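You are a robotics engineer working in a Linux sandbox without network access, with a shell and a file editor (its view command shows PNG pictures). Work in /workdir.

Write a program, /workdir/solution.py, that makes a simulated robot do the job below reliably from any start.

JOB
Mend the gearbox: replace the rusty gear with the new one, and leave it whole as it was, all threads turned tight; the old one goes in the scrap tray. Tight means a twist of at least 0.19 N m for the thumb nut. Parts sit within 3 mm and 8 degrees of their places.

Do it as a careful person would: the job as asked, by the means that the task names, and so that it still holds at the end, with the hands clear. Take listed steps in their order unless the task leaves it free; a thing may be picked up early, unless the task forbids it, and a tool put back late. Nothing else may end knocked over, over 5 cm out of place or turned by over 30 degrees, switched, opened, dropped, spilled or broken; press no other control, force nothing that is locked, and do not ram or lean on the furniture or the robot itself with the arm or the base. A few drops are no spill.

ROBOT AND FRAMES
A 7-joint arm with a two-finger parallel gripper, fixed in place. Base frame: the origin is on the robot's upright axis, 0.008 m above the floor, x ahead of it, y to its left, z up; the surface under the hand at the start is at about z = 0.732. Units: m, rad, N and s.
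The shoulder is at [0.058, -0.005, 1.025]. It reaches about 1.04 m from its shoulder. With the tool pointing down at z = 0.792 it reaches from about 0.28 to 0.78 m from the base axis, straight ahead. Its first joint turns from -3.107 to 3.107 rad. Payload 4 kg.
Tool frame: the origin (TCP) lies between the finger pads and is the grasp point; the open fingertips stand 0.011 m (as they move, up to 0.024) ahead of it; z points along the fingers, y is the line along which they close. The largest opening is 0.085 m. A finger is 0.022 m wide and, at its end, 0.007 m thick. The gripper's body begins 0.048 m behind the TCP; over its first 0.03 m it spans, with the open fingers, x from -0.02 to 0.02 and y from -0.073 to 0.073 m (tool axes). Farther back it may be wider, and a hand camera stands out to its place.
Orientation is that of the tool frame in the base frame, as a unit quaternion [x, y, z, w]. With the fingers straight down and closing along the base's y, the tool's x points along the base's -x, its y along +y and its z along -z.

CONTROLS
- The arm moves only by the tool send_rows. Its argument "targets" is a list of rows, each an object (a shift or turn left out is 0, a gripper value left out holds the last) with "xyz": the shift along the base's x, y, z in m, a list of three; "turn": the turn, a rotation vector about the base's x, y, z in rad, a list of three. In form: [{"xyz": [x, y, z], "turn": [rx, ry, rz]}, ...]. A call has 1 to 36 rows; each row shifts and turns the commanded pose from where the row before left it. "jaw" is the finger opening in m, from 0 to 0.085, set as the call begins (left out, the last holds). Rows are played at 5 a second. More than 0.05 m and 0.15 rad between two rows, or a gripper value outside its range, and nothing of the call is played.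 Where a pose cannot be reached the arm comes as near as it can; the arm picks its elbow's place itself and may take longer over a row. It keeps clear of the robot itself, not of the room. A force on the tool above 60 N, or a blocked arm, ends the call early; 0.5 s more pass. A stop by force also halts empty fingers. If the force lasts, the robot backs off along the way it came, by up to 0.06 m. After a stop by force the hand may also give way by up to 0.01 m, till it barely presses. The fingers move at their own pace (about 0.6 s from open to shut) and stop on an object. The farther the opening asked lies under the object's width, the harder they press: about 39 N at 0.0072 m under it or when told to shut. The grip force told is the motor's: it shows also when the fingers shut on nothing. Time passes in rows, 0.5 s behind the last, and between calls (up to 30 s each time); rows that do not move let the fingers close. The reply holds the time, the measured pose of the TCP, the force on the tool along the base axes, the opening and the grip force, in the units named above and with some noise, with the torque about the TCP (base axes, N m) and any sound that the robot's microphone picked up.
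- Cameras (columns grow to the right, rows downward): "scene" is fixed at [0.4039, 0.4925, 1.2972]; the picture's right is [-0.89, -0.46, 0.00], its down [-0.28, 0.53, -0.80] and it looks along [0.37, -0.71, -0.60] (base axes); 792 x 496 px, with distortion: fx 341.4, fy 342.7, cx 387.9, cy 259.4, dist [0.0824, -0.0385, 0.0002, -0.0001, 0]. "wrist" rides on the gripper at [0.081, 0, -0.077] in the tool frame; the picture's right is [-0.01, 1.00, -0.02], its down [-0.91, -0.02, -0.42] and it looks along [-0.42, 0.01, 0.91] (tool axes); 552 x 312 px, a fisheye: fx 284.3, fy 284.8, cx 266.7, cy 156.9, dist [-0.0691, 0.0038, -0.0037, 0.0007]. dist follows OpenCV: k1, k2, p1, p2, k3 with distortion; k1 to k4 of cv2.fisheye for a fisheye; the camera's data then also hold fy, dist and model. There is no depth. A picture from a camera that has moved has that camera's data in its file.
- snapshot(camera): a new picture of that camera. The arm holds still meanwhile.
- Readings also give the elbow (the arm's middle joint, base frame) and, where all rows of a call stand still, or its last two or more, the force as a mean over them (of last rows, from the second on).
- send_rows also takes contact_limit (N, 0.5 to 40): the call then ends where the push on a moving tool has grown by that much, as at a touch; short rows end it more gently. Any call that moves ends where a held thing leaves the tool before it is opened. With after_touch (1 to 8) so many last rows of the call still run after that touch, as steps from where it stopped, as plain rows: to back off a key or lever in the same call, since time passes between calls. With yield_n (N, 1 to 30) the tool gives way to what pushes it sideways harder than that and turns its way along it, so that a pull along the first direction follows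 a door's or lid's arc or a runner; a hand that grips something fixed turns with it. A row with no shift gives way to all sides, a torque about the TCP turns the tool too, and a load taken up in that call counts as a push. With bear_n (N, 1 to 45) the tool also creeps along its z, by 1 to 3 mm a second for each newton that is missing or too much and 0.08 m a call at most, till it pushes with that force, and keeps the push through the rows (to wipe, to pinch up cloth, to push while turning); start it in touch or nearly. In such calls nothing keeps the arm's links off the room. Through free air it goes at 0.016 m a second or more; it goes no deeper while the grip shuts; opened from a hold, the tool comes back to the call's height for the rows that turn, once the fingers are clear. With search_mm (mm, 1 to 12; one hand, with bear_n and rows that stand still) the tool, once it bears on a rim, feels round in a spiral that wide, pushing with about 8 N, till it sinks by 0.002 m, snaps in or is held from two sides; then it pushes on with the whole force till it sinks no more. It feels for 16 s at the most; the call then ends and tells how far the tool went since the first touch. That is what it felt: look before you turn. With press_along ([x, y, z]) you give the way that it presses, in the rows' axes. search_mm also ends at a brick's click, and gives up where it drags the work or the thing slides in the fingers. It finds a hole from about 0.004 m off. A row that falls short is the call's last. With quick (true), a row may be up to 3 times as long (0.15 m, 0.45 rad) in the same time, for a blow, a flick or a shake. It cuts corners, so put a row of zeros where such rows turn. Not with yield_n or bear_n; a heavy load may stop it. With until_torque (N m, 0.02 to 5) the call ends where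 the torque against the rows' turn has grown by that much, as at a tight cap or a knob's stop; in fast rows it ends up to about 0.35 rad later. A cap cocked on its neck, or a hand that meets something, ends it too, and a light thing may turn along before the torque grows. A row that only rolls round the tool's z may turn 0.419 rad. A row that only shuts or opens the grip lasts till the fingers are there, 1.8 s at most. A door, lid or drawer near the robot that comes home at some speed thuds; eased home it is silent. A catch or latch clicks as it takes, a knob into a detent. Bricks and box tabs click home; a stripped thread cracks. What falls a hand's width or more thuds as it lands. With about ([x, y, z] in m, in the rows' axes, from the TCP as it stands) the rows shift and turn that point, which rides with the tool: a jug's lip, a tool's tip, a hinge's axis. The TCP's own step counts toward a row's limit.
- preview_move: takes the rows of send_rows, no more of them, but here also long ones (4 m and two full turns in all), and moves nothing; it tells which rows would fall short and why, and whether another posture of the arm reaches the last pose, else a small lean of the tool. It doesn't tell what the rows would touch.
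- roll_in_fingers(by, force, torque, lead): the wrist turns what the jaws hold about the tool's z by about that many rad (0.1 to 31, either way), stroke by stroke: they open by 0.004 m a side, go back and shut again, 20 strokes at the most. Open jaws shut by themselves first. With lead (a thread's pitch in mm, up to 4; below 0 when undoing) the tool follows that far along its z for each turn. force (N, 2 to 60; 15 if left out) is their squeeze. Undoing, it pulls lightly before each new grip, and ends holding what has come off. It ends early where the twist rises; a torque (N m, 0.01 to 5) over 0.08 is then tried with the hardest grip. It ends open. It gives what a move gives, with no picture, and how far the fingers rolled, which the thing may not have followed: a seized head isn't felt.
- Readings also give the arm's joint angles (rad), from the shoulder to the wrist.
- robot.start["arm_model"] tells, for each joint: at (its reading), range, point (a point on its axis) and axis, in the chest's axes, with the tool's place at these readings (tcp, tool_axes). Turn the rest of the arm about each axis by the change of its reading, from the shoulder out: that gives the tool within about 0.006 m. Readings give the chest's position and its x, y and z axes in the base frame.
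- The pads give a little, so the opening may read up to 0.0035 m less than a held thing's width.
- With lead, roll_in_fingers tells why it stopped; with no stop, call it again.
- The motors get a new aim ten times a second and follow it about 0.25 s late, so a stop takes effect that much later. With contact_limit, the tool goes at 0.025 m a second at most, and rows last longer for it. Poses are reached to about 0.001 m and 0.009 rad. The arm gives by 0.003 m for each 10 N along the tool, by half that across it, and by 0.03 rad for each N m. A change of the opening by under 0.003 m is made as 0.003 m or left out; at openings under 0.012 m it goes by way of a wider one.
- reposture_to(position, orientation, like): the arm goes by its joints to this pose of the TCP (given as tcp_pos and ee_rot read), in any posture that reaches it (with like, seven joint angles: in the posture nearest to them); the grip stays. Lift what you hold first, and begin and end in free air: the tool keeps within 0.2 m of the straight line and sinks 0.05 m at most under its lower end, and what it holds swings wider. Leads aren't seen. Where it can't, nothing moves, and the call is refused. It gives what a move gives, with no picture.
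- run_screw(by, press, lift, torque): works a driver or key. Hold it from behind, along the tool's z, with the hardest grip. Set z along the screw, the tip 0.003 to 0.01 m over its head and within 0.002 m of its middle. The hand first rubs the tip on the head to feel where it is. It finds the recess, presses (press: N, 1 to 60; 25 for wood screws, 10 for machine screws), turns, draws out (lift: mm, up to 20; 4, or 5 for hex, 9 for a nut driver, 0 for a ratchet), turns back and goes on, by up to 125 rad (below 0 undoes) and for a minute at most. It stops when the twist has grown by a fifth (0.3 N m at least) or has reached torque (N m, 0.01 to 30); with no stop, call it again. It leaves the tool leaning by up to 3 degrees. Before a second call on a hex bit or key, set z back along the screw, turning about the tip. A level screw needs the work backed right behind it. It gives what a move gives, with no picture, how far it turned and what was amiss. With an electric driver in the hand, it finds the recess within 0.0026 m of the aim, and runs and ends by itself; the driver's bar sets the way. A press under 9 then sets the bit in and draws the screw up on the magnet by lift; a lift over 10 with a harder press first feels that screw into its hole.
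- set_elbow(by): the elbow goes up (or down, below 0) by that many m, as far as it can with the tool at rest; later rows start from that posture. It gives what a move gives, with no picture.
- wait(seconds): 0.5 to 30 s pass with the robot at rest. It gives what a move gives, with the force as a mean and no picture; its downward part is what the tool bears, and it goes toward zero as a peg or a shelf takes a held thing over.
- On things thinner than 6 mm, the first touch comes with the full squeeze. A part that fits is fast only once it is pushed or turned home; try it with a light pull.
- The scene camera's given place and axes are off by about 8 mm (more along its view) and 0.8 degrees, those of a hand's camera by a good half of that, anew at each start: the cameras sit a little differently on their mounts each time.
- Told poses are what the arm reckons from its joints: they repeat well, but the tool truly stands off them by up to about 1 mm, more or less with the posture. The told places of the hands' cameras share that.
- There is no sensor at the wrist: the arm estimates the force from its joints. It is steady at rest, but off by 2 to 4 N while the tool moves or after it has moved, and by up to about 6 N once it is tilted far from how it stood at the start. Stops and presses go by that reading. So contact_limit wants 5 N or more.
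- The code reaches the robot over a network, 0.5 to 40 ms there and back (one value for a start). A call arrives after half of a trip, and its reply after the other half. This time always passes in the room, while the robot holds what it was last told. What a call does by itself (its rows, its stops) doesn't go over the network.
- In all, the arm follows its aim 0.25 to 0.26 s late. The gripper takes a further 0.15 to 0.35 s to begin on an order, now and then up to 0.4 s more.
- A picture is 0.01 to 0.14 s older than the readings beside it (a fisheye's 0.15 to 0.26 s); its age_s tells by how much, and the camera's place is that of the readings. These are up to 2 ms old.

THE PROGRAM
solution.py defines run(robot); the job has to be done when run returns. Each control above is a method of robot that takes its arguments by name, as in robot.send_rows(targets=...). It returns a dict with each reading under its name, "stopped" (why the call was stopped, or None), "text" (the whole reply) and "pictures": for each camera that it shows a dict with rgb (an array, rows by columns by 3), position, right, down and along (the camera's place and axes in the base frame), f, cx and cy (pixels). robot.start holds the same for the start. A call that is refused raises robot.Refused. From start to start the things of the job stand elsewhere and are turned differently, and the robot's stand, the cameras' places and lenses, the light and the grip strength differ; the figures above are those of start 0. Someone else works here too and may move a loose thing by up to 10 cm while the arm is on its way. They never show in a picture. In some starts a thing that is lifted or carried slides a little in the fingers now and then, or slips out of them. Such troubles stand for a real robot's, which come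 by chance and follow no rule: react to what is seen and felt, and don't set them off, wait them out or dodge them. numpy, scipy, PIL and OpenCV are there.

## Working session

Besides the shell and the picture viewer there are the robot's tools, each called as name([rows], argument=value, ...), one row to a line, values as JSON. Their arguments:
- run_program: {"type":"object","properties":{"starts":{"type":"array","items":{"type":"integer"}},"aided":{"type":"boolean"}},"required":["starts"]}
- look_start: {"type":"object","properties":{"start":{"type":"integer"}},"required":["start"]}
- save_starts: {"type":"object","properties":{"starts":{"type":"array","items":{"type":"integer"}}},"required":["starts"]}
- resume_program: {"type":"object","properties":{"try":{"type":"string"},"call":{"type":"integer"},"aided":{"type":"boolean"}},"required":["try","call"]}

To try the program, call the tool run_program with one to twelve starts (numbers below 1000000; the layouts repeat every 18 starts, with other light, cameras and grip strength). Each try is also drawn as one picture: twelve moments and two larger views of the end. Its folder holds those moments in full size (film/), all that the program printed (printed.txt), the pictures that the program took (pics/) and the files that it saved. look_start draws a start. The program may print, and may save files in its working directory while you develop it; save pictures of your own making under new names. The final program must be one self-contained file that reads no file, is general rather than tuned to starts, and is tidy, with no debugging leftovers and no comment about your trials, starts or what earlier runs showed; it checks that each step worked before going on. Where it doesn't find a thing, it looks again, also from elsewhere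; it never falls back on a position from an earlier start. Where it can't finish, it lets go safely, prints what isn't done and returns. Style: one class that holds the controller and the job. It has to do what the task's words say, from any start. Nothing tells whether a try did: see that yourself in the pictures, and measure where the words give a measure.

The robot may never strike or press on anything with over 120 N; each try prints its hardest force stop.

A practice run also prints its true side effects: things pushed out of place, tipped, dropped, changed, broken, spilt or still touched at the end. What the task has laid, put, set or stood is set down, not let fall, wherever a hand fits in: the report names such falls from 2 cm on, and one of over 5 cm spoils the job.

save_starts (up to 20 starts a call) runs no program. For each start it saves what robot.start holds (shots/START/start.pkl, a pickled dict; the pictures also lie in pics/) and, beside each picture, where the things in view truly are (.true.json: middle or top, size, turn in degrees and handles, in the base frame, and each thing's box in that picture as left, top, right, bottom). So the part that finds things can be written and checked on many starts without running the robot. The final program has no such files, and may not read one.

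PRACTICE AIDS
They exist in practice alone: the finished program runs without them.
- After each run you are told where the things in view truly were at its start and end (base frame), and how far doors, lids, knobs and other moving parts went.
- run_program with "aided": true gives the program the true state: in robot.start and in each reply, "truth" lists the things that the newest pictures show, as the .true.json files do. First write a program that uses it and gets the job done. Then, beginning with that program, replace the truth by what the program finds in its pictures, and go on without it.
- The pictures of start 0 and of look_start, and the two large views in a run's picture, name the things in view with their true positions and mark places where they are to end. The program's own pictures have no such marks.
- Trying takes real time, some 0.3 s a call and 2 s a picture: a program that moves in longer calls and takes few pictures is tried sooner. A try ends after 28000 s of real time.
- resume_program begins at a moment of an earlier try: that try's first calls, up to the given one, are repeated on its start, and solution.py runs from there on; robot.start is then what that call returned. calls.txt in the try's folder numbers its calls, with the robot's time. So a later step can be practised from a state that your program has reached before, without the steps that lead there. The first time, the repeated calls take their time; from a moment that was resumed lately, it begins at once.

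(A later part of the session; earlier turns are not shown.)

View /workdir/pics/m0.png

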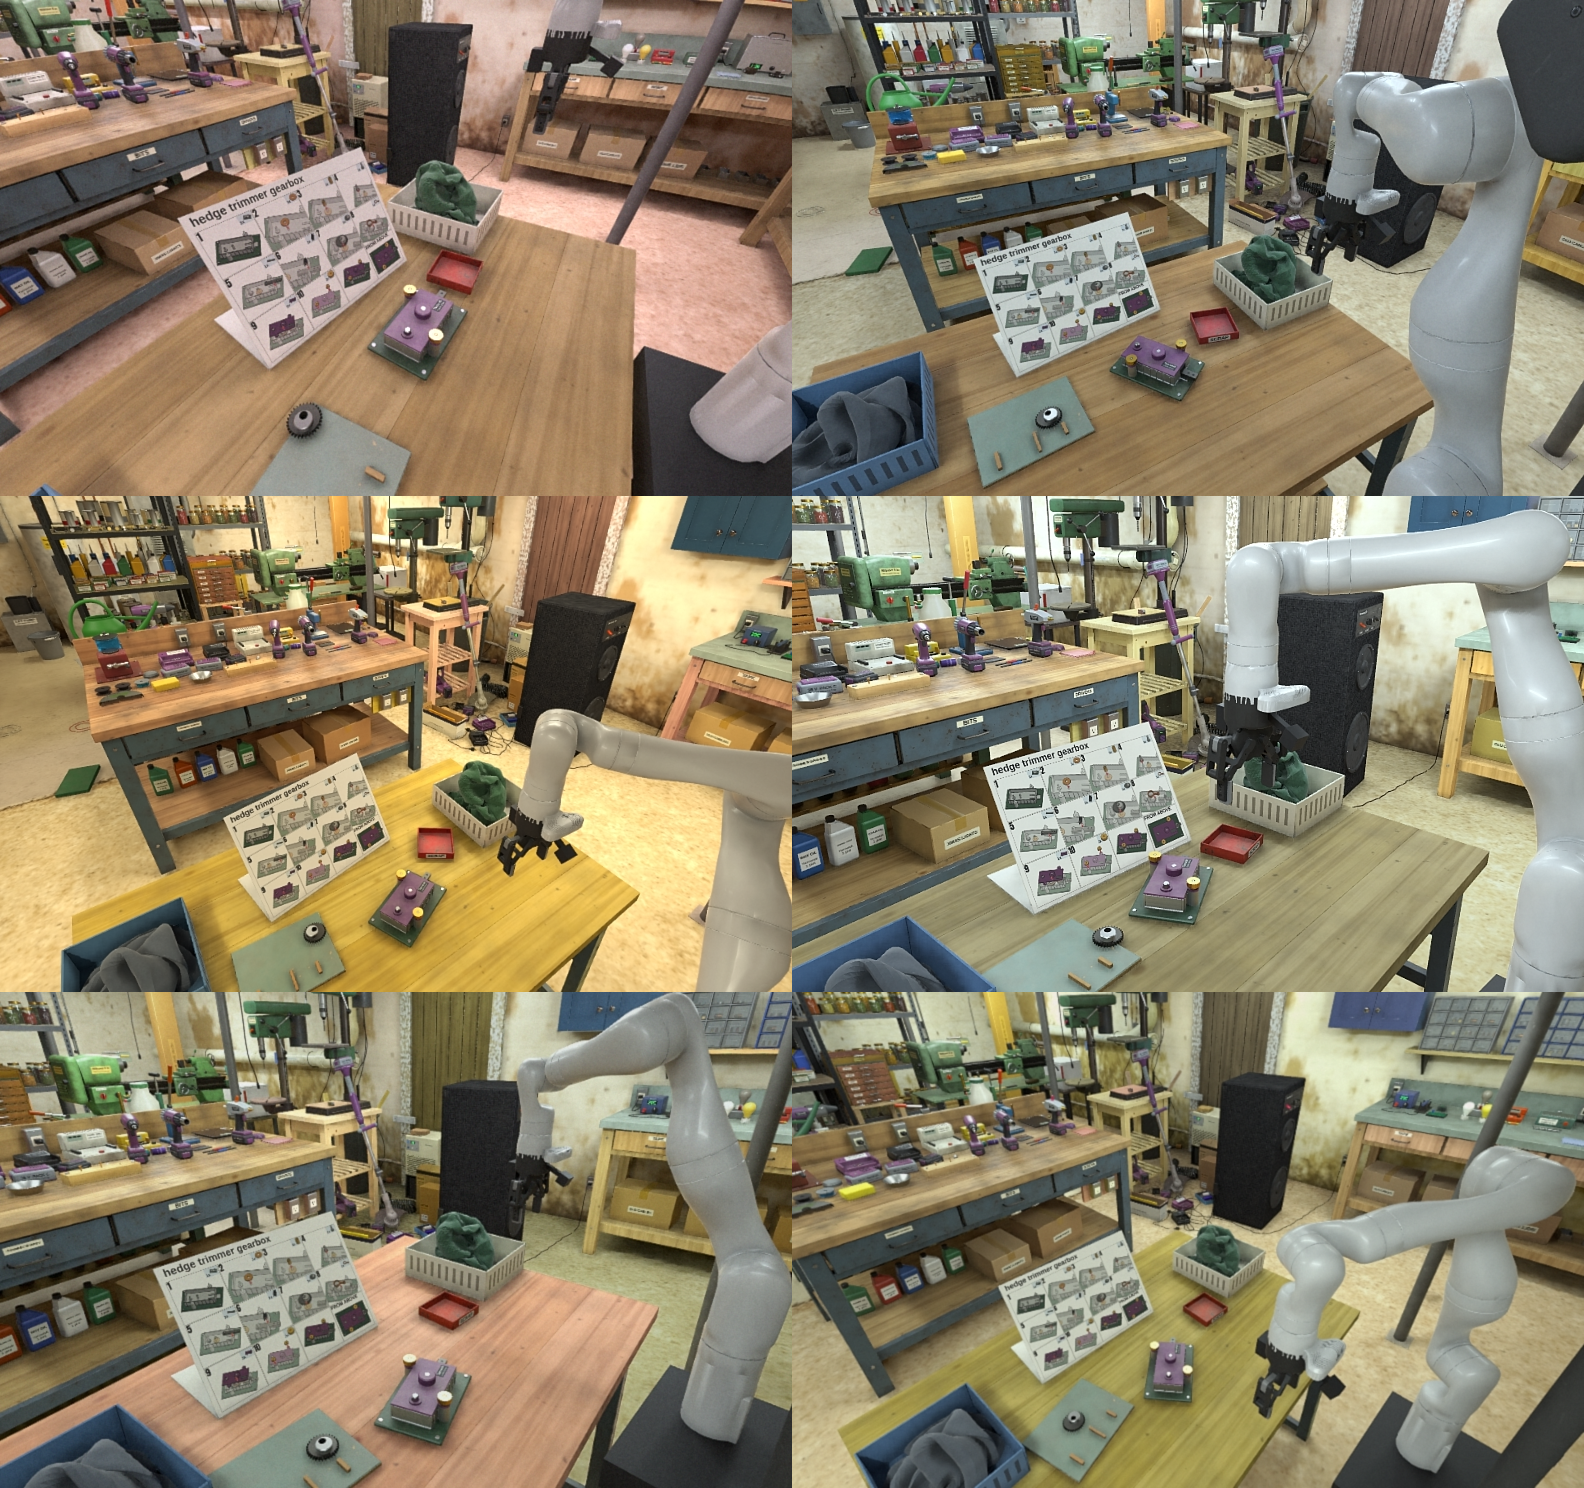

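View /workdir/pics/m1.png

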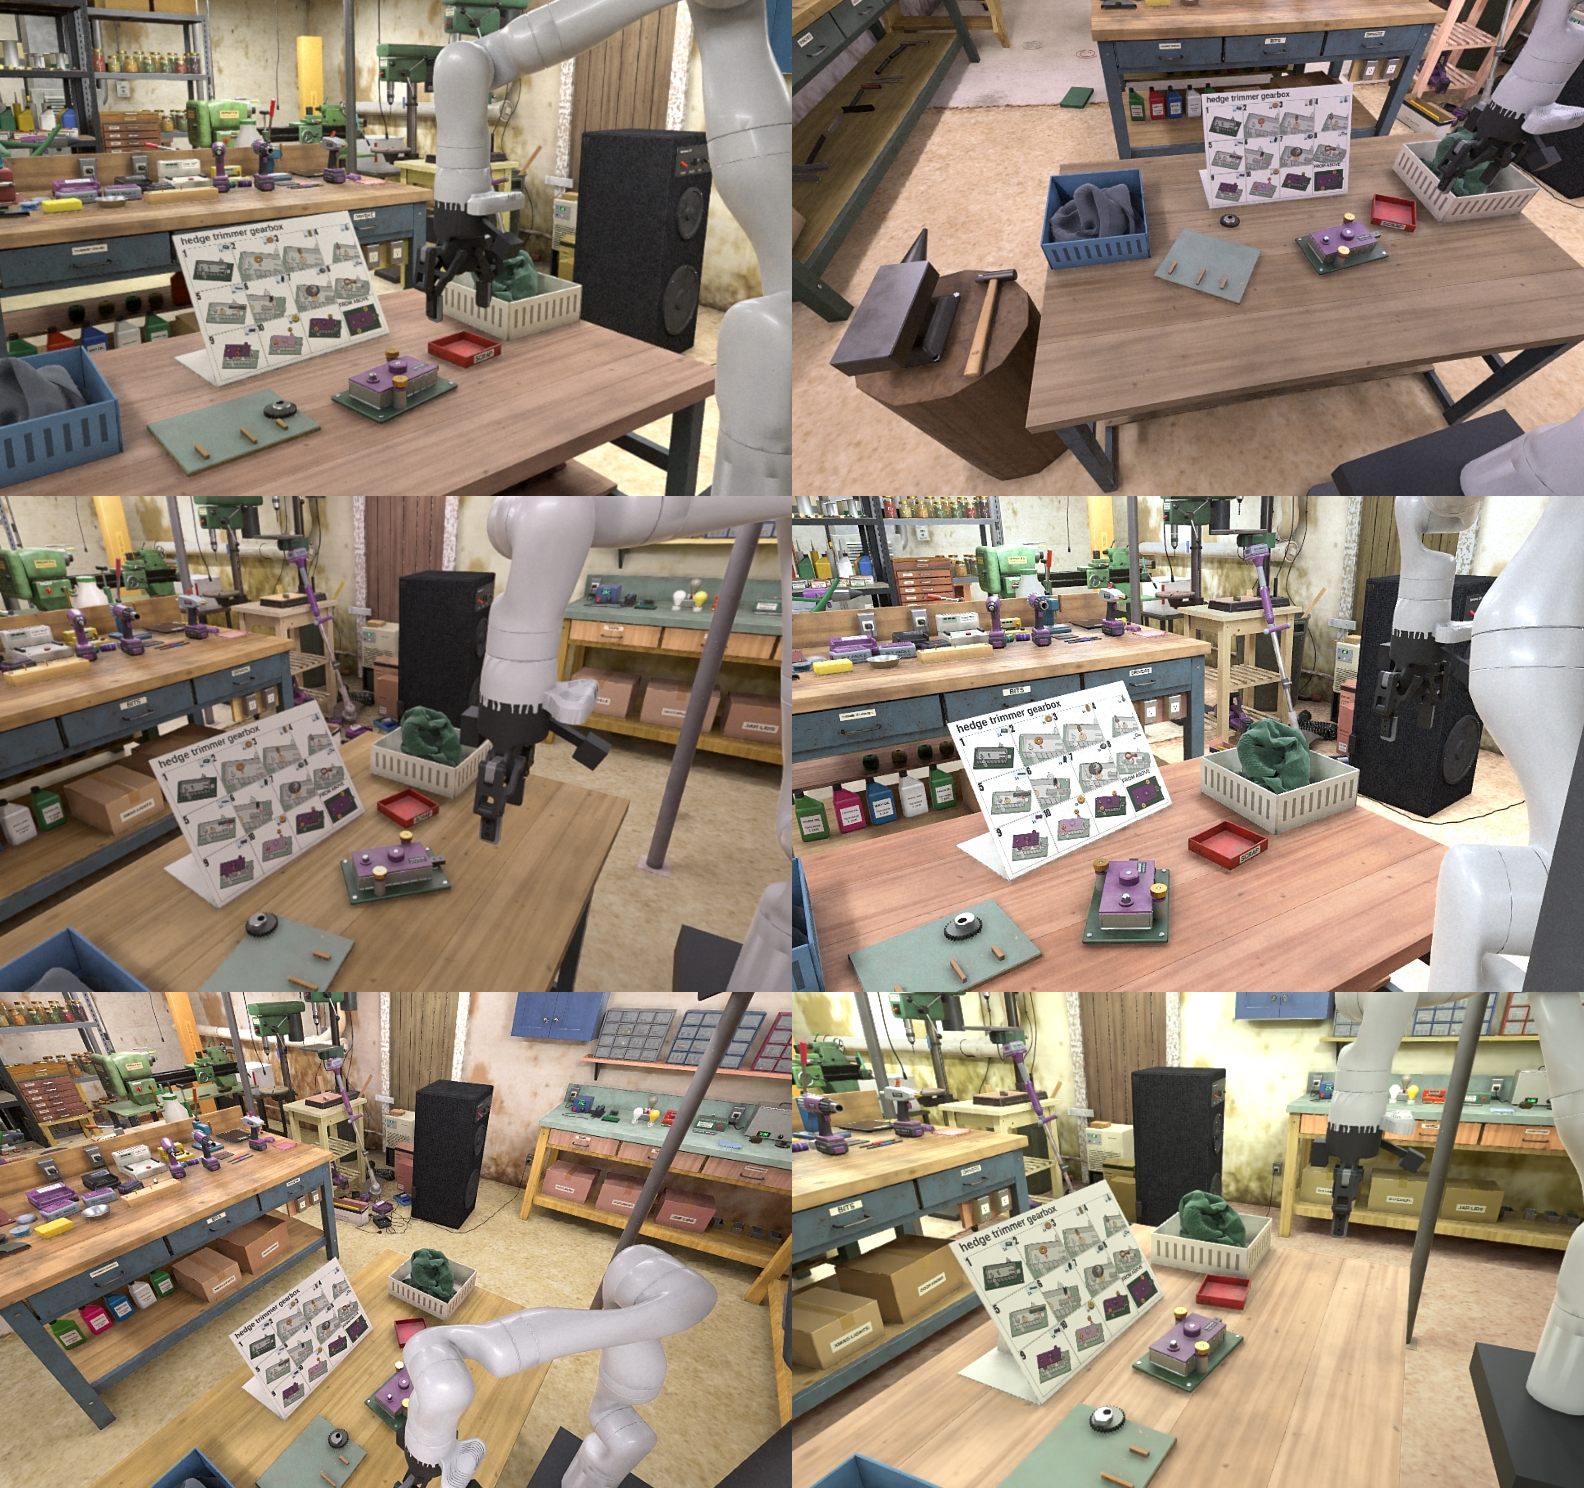

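View /workdir/pics/m2.png

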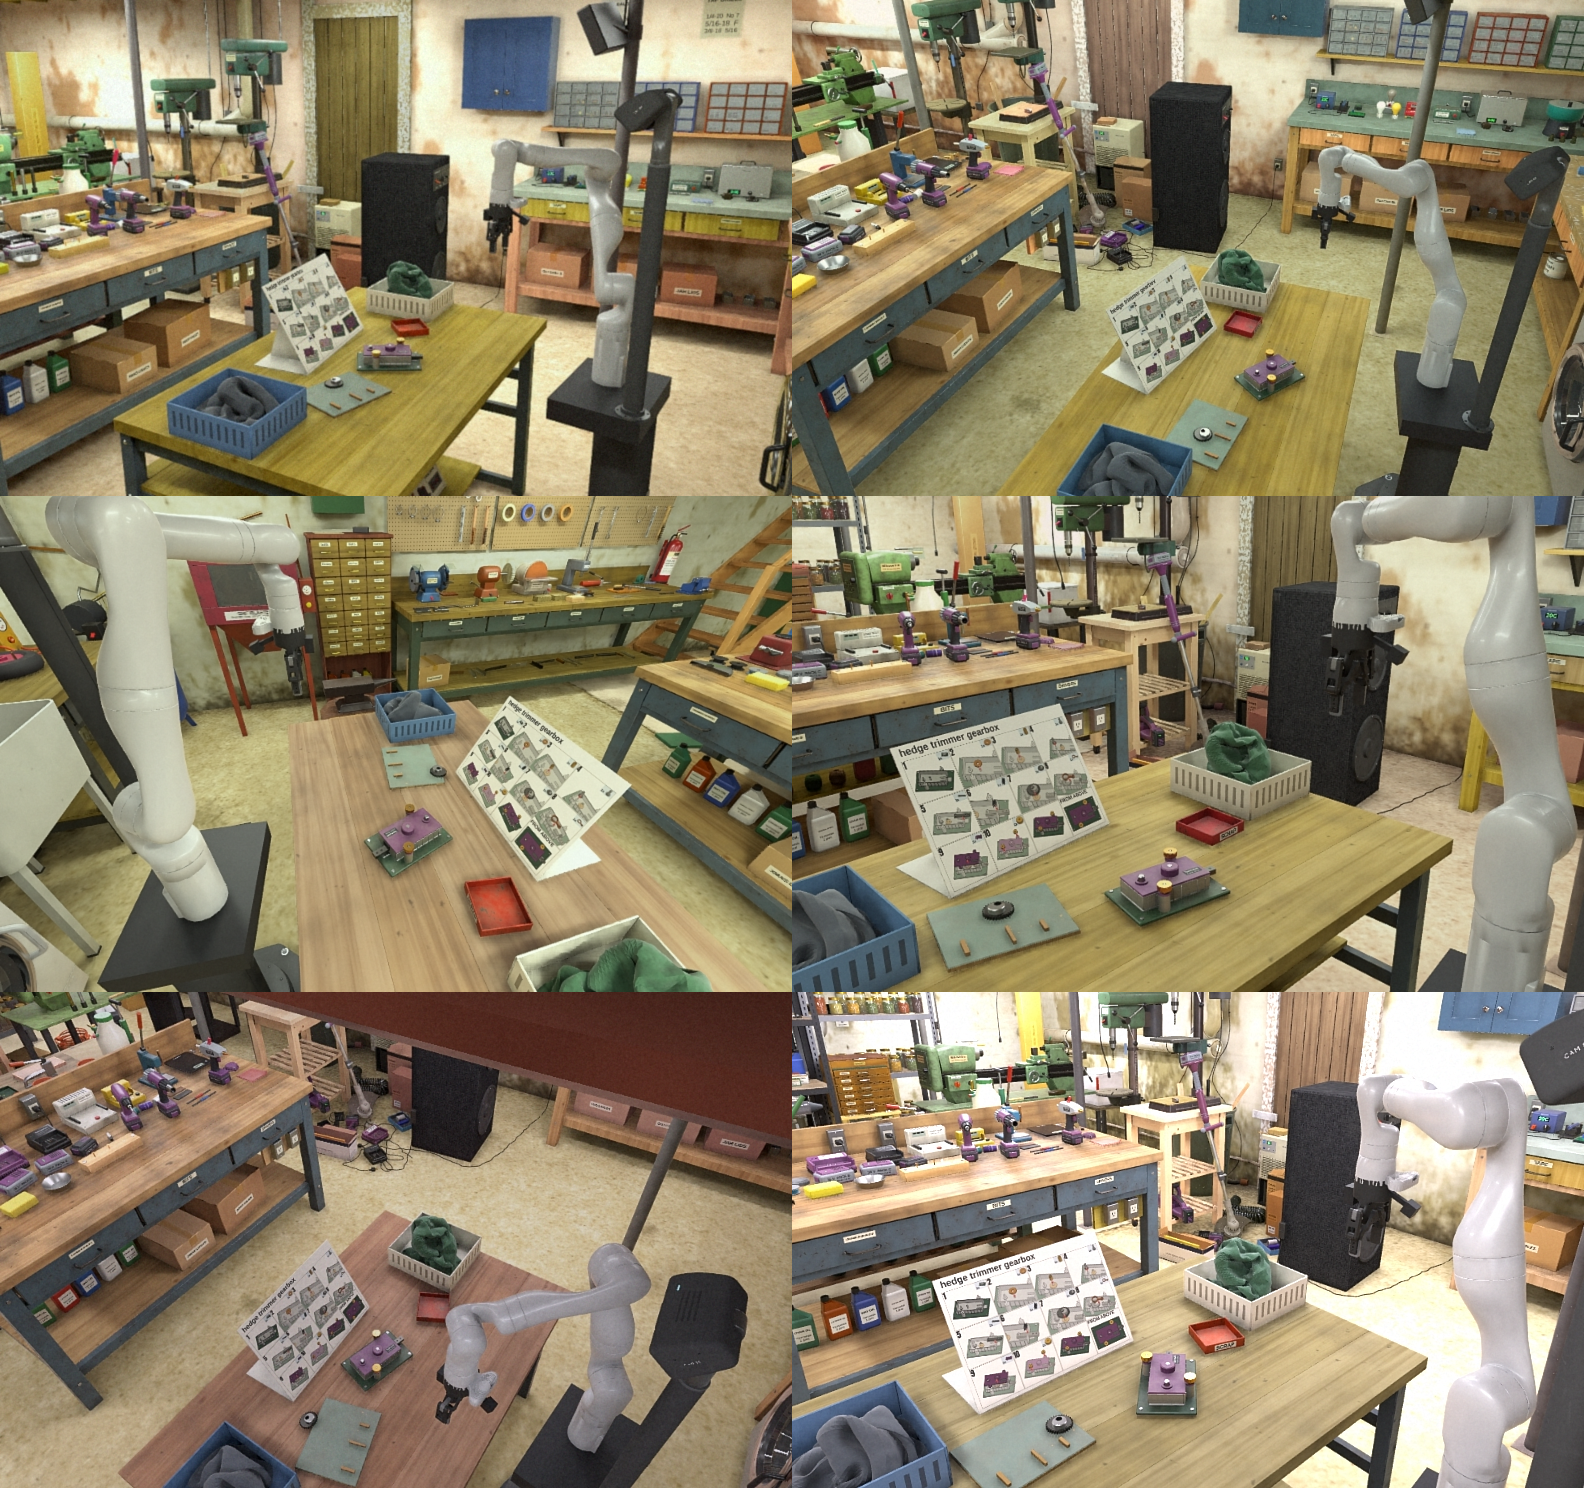

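```bash
mkdir -p /workdir/dev; cd /workdir; cat > dev/base.py <<'EOF'
import math
import numpy as np
import cv2
from scipy.spatial.transform import Rotation as Rot

DOWN = Rot.from_quat([0, 1, 0, 0])

def down(yaw, pitch=0.0):
    return Rot.from_rotvec([0, 0, yaw]) * Rot.from_rotvec([0, -pitch, 0]) * DOWN

class Arm:
    def __init__(self, robot):
        self.robot = robot
        self.last = robot.start
        self.cmd_p = np.array(robot.start['tcp_pos'], float)
        self.cmd_r = Rot.from_quat(robot.start['ee_rot'])
        self.truth = {}
        self.note(robot.start)
    def note(self, r):
        self.last = r
        if 'truth' in r and r['truth']:
            self.rawtruth = r['truth']
        return r
    @property
    def p(self): return np.array(self.last['tcp_pos'], float)
    @property
    def r(self): return Rot.from_quat(self.last['ee_rot'])
    def goto(self, p, r=None, step=0.045, **kw):
        p0, r0 = self.p, self.r
        r = r0 if r is None else r
        d = np.array(p) - p0
        w = (r * r0.inv()).as_rotvec()
        n = max(1, int(math.ceil(max(np.linalg.norm(d) / step, np.linalg.norm(w) / 0.14))))
        rows = [dict(xyz=(d / n).tolist(), turn=(w / n).tolist())] * n
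        return self.note(self.robot.send_rows(targets=rows, **kw))
    def snap(self, cam='wrist'):
        return self.note(self.robot.snapshot(camera=cam))
EOF
cat dev/base.py > solution.py; cat >> solution.py <<'EOF'

def run(robot):
    a = Arm(robot)
    print(robot.start.get('truth'))
    r = a.goto([0.56, 0.04, 1.0], down(0))
    print(r.keys(), r['text'])
    print(r['pictures'].keys())
    r = a.snap(); print(r['text'])
    a.goto([0.56, 0.04, 0.90], down(0)); a.snap()
    a.goto([0.56, 0.04, 0.83], down(0)); a.snap()
    a.goto([0.62, 0.08, 1.0], down(0, 0.6)); a.snap()
    a.goto([0.72, 0.08, 0.97], down(0, 0.7)); a.snap()
    a.goto([0.72, 0.18, 0.97], down(0, 0.7)); a.snap()
    a.goto([0.72, -0.02, 0.97], down(0, 0.7)); a.snap()
    print(a.last['text'])
EOF
```

```text
(no output)
```

run_program(starts=[0], aided=true)

```text
start 0: the program crashed; ended at 3 s after 2 calls; force stops 0; side effects: none; picture: runs/003_start0/film.png
truly, at the start (base frame, m): gear case middle [0.559, 0.04, 0.763], turned -94.0 degrees; gear middle [0.644, 0.304, 0.75], turned 126.0 degrees; drive pinion middle [0.563, 0.097, 0.772], turned -94.0 degrees; drive slider middle [0.554, -0.025, 0.76], turned -94.0 degrees; slider wiper middle [0.554, -0.027, 0.767], turned -94.0 degrees; gear case cover middle [0.559, 0.045, 0.784], turned -94.0 degrees; thumb nut middle [0.512, 0.084, 0.786], turned -94.0 degrees; thumb nut middle [0.605, -0.003, 0.786], turned -94.0 degrees; scrap tray top [0.555, -0.165, 0.736], turned -88.0 degrees; green work t-shirt middle [0.672, -0.378, 0.792], its own corners (two of the hem, then the upper outer ends) [[0.709, -0.295, 0.739], [0.69, -0.335, 0.739], [0.63, -0.302, 0.755], [0.647, -0.297, 0.739]], the middle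 of its top edge [0.664, -0.396, 0.834], 10% lying open; scrap tray middle [0.555, -0.165, 0.745], turned -88.0 degrees; small laundry basket middle [0.668, -0.385, 0.777], turned -92.0 degrees
truly, at the end (base frame, m): gear case middle [0.559, 0.04, 0.763], turned -94.0 degrees; gear middle [0.644, 0.304, 0.75], turned 126.0 degrees; drive pinion middle [0.563, 0.097, 0.772], turned -94.0 degrees; drive slider middle [0.554, -0.025, 0.76], turned -94.0 degrees; gear case cover middle [0.559, 0.045, 0.784], turned -94.0 degrees; thumb nut middle [0.512, 0.084, 0.786], turned -94.0 degrees; thumb nut middle [0.605, -0.003, 0.786], turned -94.0 degrees; scrap tray top [0.555, -0.165, 0.736], turned -88.0 degrees; gearbox leaflet middle [0.817, 0.033, 0.865], turned -101.0 degrees; scrap tray middle [0.555, -0.165, 0.745], turned -88.0 degrees; gear board middle [0.56, 0.378, 0.741], turned -88.0 degrees
'name': 'gear case cover', 'centre': [0.559, 0.045, 0.784], 'size': [0.148, 0.122, 0.019], 'yaw': -94.0, 'tilt': 0, 'foot_top_z': [0.774, 0.793]}, {'name': 'thumb nut', 'centre': [0.512, 0.084, 0.786], 'size': [0.026, 0.026, 0.015], 'yaw': -94.0, 'tilt': 0, 'foot_top_z': [0.778, 0.793]}, {'name': 'thumb nut', 'centre': [0.605, -0.003, 0.786], 'size': [0.026, 0.026, 0.015], 'yaw': -94.0, 'tilt': 0, 'foot_top_z': [0.778, 0.793]}, {'name': 'scrap tray', 'top': [0.555, -0.165, 0.736], 'size': [0.1, 0.1], 'yaw': -88.0}, {'name': 'green work t-shirt', 'centre': [0.672, -0.378, 0.792], 'corners': [[0.76, -0.434, 0.807], [0.767, -0.306, 0.774], [0.571, -0.302, 0.739], [0.567, -0.417, 0.747]], 'top_z': 0.907, 'own_corners': [[0.709, -0.295, 0.739], [0.69, -0.335, 0.739], [0.63, -0.302, 0.755], [0.647, -0.297, 0.739]], 'lies_open': 0.1, 'neck': [0.664, -0.396, 0.834]}, {'name':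 'scrap tray', 'centre': [0.555, -0.165, 0.745], 'size': [0.11, 0.11, 0.025], 'yaw': -88.0, 'tilt': 0, 'foot_top_z': [0.732, 0.757]}, {'name': 'small laundry basket', 'centre': [0.668, -0.385, 0.777], 'size': [0.24, 0.265, 0.09], 'yaw': -92.0, 'tilt': 0, 'foot_top_z': [0.732, 0.822]}]
dict_keys(['stopped', 'text', 't', 'tcp_pos', 'ee_rot', 'contact_force', 'wrist_torque', 'grip_width', 'grasp_force', 'joint angles', 'elbow', "joints allow a turn about the tool's z of", 'chest position', 'chest axes', 'truth', 'pictures']) t: 2.9
tcp_pos: [0.5604, 0.0389, 1.0008]
ee_rot: [0.0, 1.0, 0.0, 0.0]
contact_force: [-1.0, -0.1, -2.3]
wrist_torque: [0.05, -0.1, -0.09]
grip_width: 0.0851
grasp_force: 0.0
joint angles: [0.328, 0.506, 0.415, 1.365, -0.204, 1.312, -3.047]
elbow: [0.2569, 0.0609, 1.3919]
joints allow a turn about the tool's z of: [0.0, -6.283]
chest position: [-0.0002, -0.0, 1.0248]
chest axes: [[1.0, 0.0, 0.0], [0.0, 1.0, 0.0], [0.0, 0.0, 1.0]]
dict_keys([])
taken
Traceback (most recent call last):
  File "solution.py", line 46, in run
    a.goto([0.56, 0.04, 0.90], down(0)); a.snap()
    ~~~~~~^^^^^^^^^^^^^^^^^^^^^^^^^^^^^
  File "solution.py", line 29, in goto
    p0, r0 = self.p, self.r
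             ^^^^^^
  File "solution.py", line 25, in p
    def p(self): return np.array(self.last['tcp_pos'], float)
                                 ~~~~~~~~~^^^^^^^^^^^
KeyError: 'tcp_pos'
```

```bash
cd /workdir; python3 - <<'EOF'
for f in ['dev/base.py','solution.py']:
    s=open(f).read()
    s=s.replace("        self.last = r\n        if 'truth'","        if 'tcp_pos' in r: self.last = r\n        if 'truth'")
    s=s.replace("    print(robot.start.get('truth'))\n","")
    s=s.replace("r = a.snap(); print(r['text'])","r = a.snap(); print(r.keys(), r['text'], r['truth'])")
    open(f,'w').write(s)
EOF
```

```text
(no output)
```

run_program(starts=[0], aided=true)

```text
start 0: the program ran to its end; ended at 11 s after 14 calls; force stops 0; side effects: none; picture: runs/004_start0/film.png
truly, at the start (base frame, m): gear case middle [0.559, 0.04, 0.763], turned -94.0 degrees; gear middle [0.644, 0.304, 0.75], turned 126.0 degrees; drive pinion middle [0.563, 0.097, 0.772], turned -94.0 degrees; drive slider middle [0.554, -0.025, 0.76], turned -94.0 degrees; slider wiper middle [0.554, -0.027, 0.767], turned -94.0 degrees; gear case cover middle [0.559, 0.045, 0.784], turned -94.0 degrees; thumb nut middle [0.512, 0.084, 0.786], turned -94.0 degrees; thumb nut middle [0.605, -0.003, 0.786], turned -94.0 degrees; scrap tray top [0.555, -0.165, 0.736], turned -88.0 degrees; green work t-shirt middle [0.672, -0.378, 0.792], its own corners (two of the hem, then the upper outer ends) [[0.709, -0.295, 0.739], [0.69, -0.335, 0.739], [0.63, -0.302, 0.755], [0.647, -0.297, 0.739]], the middle of its top edge [0.664, -0.396, 0.834], 10% lying open; scrap tray middle [0.555, -0.165, 0.745], turned -88.0 degrees; small laundry basket middle [0.668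, -0.385, 0.777], turned -92.0 degrees
truly, at the end (base frame, m): gear case middle [0.559, 0.04, 0.763], turned -94.0 degrees; gear middle [0.644, 0.304, 0.75], turned 126.0 degrees; drive pinion middle [0.563, 0.097, 0.772], turned -94.0 degrees; drive slider middle [0.554, -0.025, 0.76], turned -94.0 degrees; gear case cover middle [0.559, 0.045, 0.784], turned -94.0 degrees; thumb nut middle [0.512, 0.084, 0.786], turned -94.0 degrees; thumb nut middle [0.605, -0.003, 0.786], turned -94.0 degrees; scrap tray top [0.555, -0.165, 0.736], turned -88.0 degrees; gearbox leaflet middle [0.817, 0.033, 0.865], turned -101.0 degrees; scrap tray middle [0.555, -0.165, 0.745], turned -88.0 degrees; green work t-shirt middle [0.672, -0.378, 0.792], its own corners (two of the hem, then the upper outer ends) [[0.709, -0.295, 0.739], [0.69, -0.335, 0.739], [0.63, -0.302, 0.755], [0.647, -0.297, 0.739]], the middle of its top edge [0.664, -0.396, 0.834], 10% lying open; small laundry basket middle [0.668, -0.385, 0.777], turned -92.0 degrees
, 'truth', 'pictures']) t: 2.9
tcp_pos: [0.5604, 0.0393, 1.0007]
ee_rot: [0.0, 1.0, 0.0, 0.001]
contact_force: [-0.4, -0.5, -1.7]
wrist_torque: [0.13, 0.08, 0.05]
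grip_width: 0.0851
grasp_force: 0.0
joint angles: [0.328, 0.506, 0.415, 1.365, -0.204, 1.312, -3.049]
elbow: [0.2569, 0.0609, 1.3919]
joints allow a turn about the tool's z of: [0.0, -6.283]
chest position: [-0.0002, -0.0, 1.0248]
chest axes: [[1.0, 0.0, 0.0], [0.0, 1.0, 0.0], [0.0, 0.0, 1.0]]
dict_keys([])
dict_keys(['stopped', 'text', 'taken', 'truth', 'pictures']) taken [{'name': 'gear case', 'centre': [0.559, 0.04, 0.763], 'size': [0.2, 0.13, 0.061], 'yaw': -94.0, 'tilt': 0, 'foot_top_z': [0.732, 0.793]}, {'name': 'gear', 'centre': [0.644, 0.304, 0.75], 'size': [0.055, 0.056, 0.018], 'yaw': 126.0, 'tilt': 0, 'foot_top_z': [0.741, 0.759]}, {'name': 'drive pinion', 'centre': [0.563, 0.097, 0.772], 'size': [0.024, 0.024, 0.041], 'yaw': -94.0, 'tilt': 0, 'foot_top_z': [0.751, 0.792]}, {'name': 'drive slider', 'centre': [0.554, -0.025, 0.76], 'size': [0.086, 0.016, 0.022], 'yaw': -94.0, 'tilt': 0, 'foot_top_z': [0.748, 0.771]}, {'name': 'gear case cover', 'centre': [0.559, 0.045, 0.784], 'size': [0.148, 0.122, 0.019], 'yaw': -94.0, 'tilt': 0, 'foot_top_z': [0.774, 0.793]}, {'name': 'thumb nut', 'centre': [0.512, 0.084, 0.786], 'size': [0.026, 0.026, 0.015], 'yaw': -94.0, 'tilt': 0, 'foot_top_z': [0.778, 0.793]}, {'name': 'thumb nut', 'centre': [0.605, -0.003, 0.786], 'size': [0.026, 0.026, 0.015], 'yaw': -94.0, 'tilt': 0, 'foot_top_z': [0.778, 0.793]}, {'name': 'scrap tray', 'top': [0.555, -0.165, 0.736], 'size': [0.1, 0.1], 'yaw': -88.0}, {'name': 'gearbox leaflet', 'centre': [0.817, 0.033, 0.865], 'size': [0.42, 0.193, 0.265], 'yaw': -101.0, 'tilt': 0, 'foot_top_z': [0.732, 0.998]}, {'name': 'scrap tray', 'centre': [0.555, -0.165, 0.745], 'size': [0.11, 0.11, 0.025], 'yaw': -88.0, 'tilt': 0, 'foot_top_z': [0.732, 0.757]}, {'name': 'gear board', 'centre': [0.56, 0.378, 0.741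], 'size': [0.22, 0.18, 0.017], 'yaw': -88.0, 'tilt': 0, 'foot_top_z': [0.732, 0.749]}]
t: 11.1
tcp_pos: [0.7206, -0.0197, 0.9704]
ee_rot: [-0.003, 0.938, 0.002, 0.345]
contact_force: [-0.1, -0.7, -0.4]
wrist_torque: [0.36, 0.13, -0.2]
grip_width: 0.0851
grasp_force: 0.0
joint angles: [0.325, 0.552, 0.565, 1.705, -1.014, 0.393, -2.222]
elbow: [0.2741, 0.065, 1.3811]
joints allow a turn about the tool's z of: [0.873, -6.283]
chest position: [-0.0002, -0.0, 1.0248]
chest axes: [[1.0, 0.0, 0.0], [0.0, 1.0, 0.0], [0.0, 0.0, 1.0]]
```

```bash
cd /workdir; ls runs/004_start0 runs/004_start0/pics; cat runs/004_start0/calls.txt; cat > dev/mont.py <<'EOF'
import sys
from PIL import Image
out=sys.argv[1]; scale=float(sys.argv[2]); cols=int(sys.argv[3]); fs=sys.argv[4:]
ims=[Image.open(f).convert('RGB') for f in fs]
ims=[i.resize((int(i.width*scale),int(i.height*scale)),Image.LANCZOS) for i in ims]
w=max(i.width for i in ims);h=max(i.height for i in ims)
W=Image.new('RGB',(w*cols,h*((len(ims)+cols-1)//cols)))
for k,i in enumerate(ims): W.paste(i,((k%cols)*w,(k//cols)*h))
W.save(out)
EOF
cd runs/004_start0/pics; f=($(ls *wrist.png)); echo ${f[@]}; python3 /workdir/dev/mont.py /workdir/pics/a.png 1.7 2 ${f[@]: -7:3}; python3 /workdir/dev/mont.py /workdir/pics/b.png 1.8 2 ${f[@]: -4}
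```

```text
runs/004_start0:
calls.txt
film
film.png
pics
printed.txt
solution.py

runs/004_start0/pics:
000_scene.json
000_scene.png
000_wrist.json
000_wrist.png
002_wrist.json
002_wrist.png
004_wrist.json
004_wrist.png
007_wrist.json
007_wrist.png
009_wrist.json
009_wrist.png
011_wrist.json
011_wrist.png
013_wrist.json
013_wrist.png
016_wrist.json
016_wrist.png
1 2.9 s send_rows
2 2.9 s snapshot
3 4.7 s send_rows
4 4.7 s snapshot
5 5.7 s send_rows
6 5.7 s snapshot
7 7.3 s send_rows
8 7.3 s snapshot
9 8.4 s send_rows
10 8.4 s snapshot
11 9.6 s send_rows
12 9.6 s snapshot
13 11.1 s send_rows
14 11.1 s snapshot
000_wrist.png 002_wrist.png 004_wrist.png 007_wrist.png 009_wrist.png 011_wrist.png 013_wrist.png 016_wrist.png
```

View /workdir/pics/a.png

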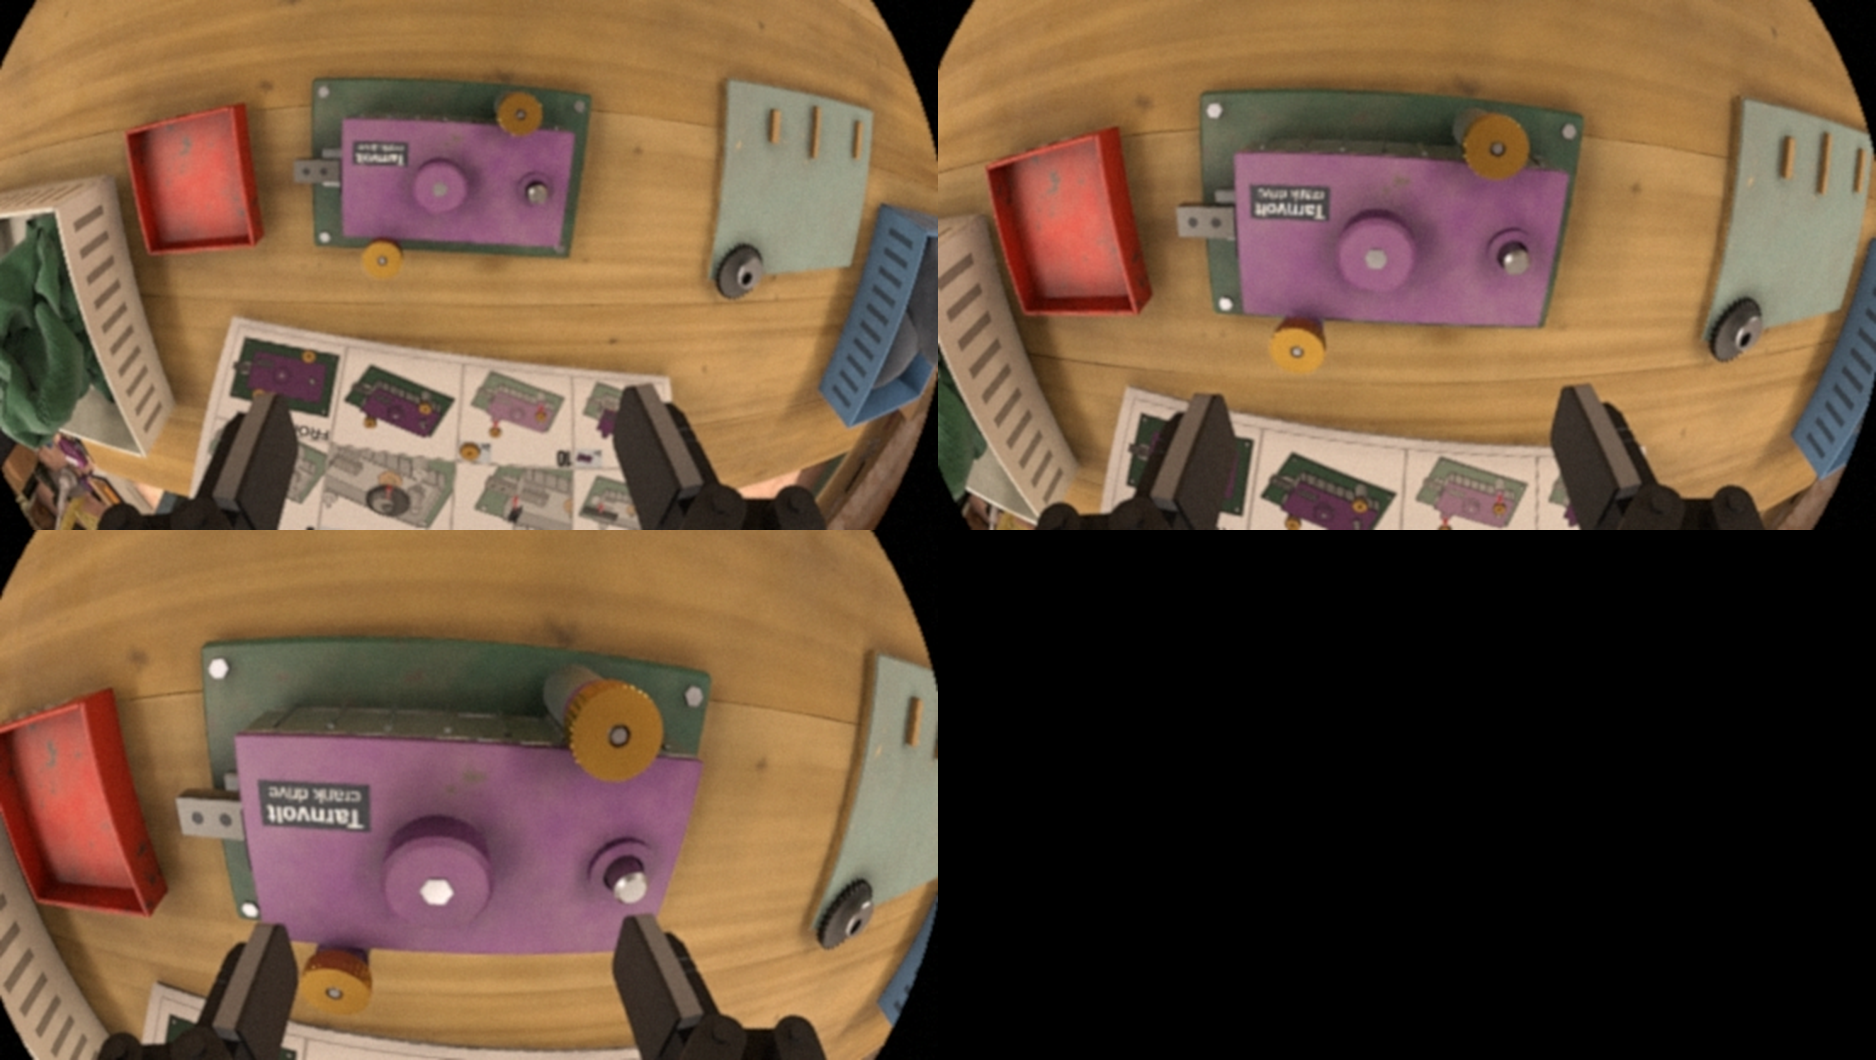

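View /workdir/pics/b.png

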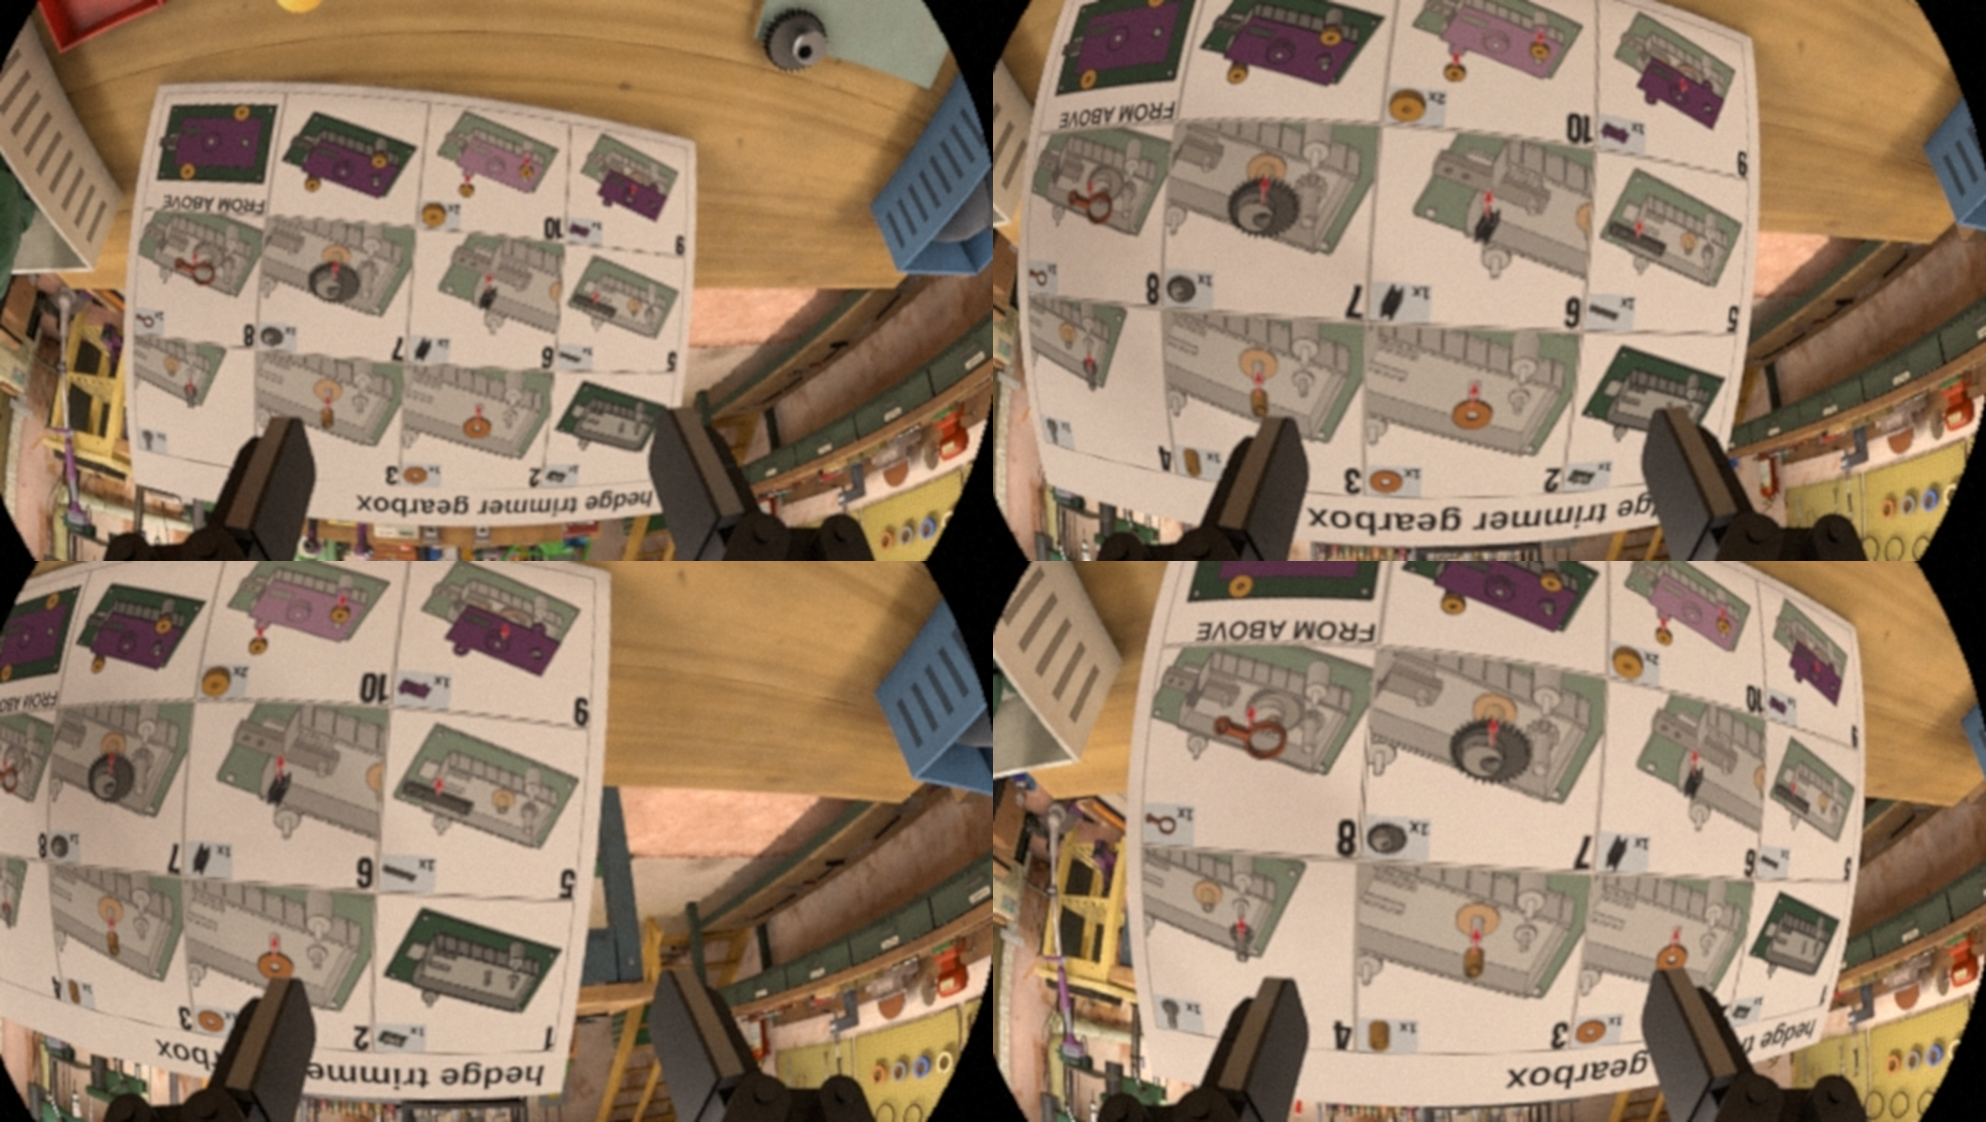

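```bash
cd /workdir; cat dev/base.py > solution.py; cat >> solution.py <<'EOF'

def short(r):
    return ' | '.join(l for l in r['text'].split('\n') if not l.startswith(('chest', 'elbow')))

def run(robot):
    a = Arm(robot)
    T = 0.732
    yaw = math.radians(90)
    # fingertip reach at several openings
    for w in (0.085, 0.056, 0.036, 0.026, 0.008):
        a.goto([0.42, 0.0, T + 0.035], down(yaw), jaw=w)
        r0 = a.note(robot.wait(seconds=0.6))
        r = a.goto([0.42, 0.0, T + 0.003], down(yaw), step=0.002, contact_limit=6)
        print(w, 'before', r0['contact_force'], r0['tcp_pos'], short(r))
        r = a.note(robot.wait(seconds=0.6)); print('   rest', r['tcp_pos'], r['contact_force'], r['grip_width'])
    a.goto([0.42, 0.0, T + 0.12], down(yaw), jaw=0.045)
    a.goto([0.512, 0.084, T + 0.12], down(yaw))
    a.goto([0.512, 0.084, T + 0.073], down(yaw), step=0.02)
    a.snap()
    r = a.note(robot.roll_in_fingers(by=-12, force=20, lead=-1.0)); print(short(r)); print([k for k in r])
    print([t for t in a.snap()['truth'] if 'nut' in t['name']])
    r = a.note(robot.roll_in_fingers(by=-12, force=20, lead=-1.0)); print(short(r))
    print([t for t in a.snap()['truth'] if 'nut' in t['name']])
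EOF
```

```text
(no output)
```

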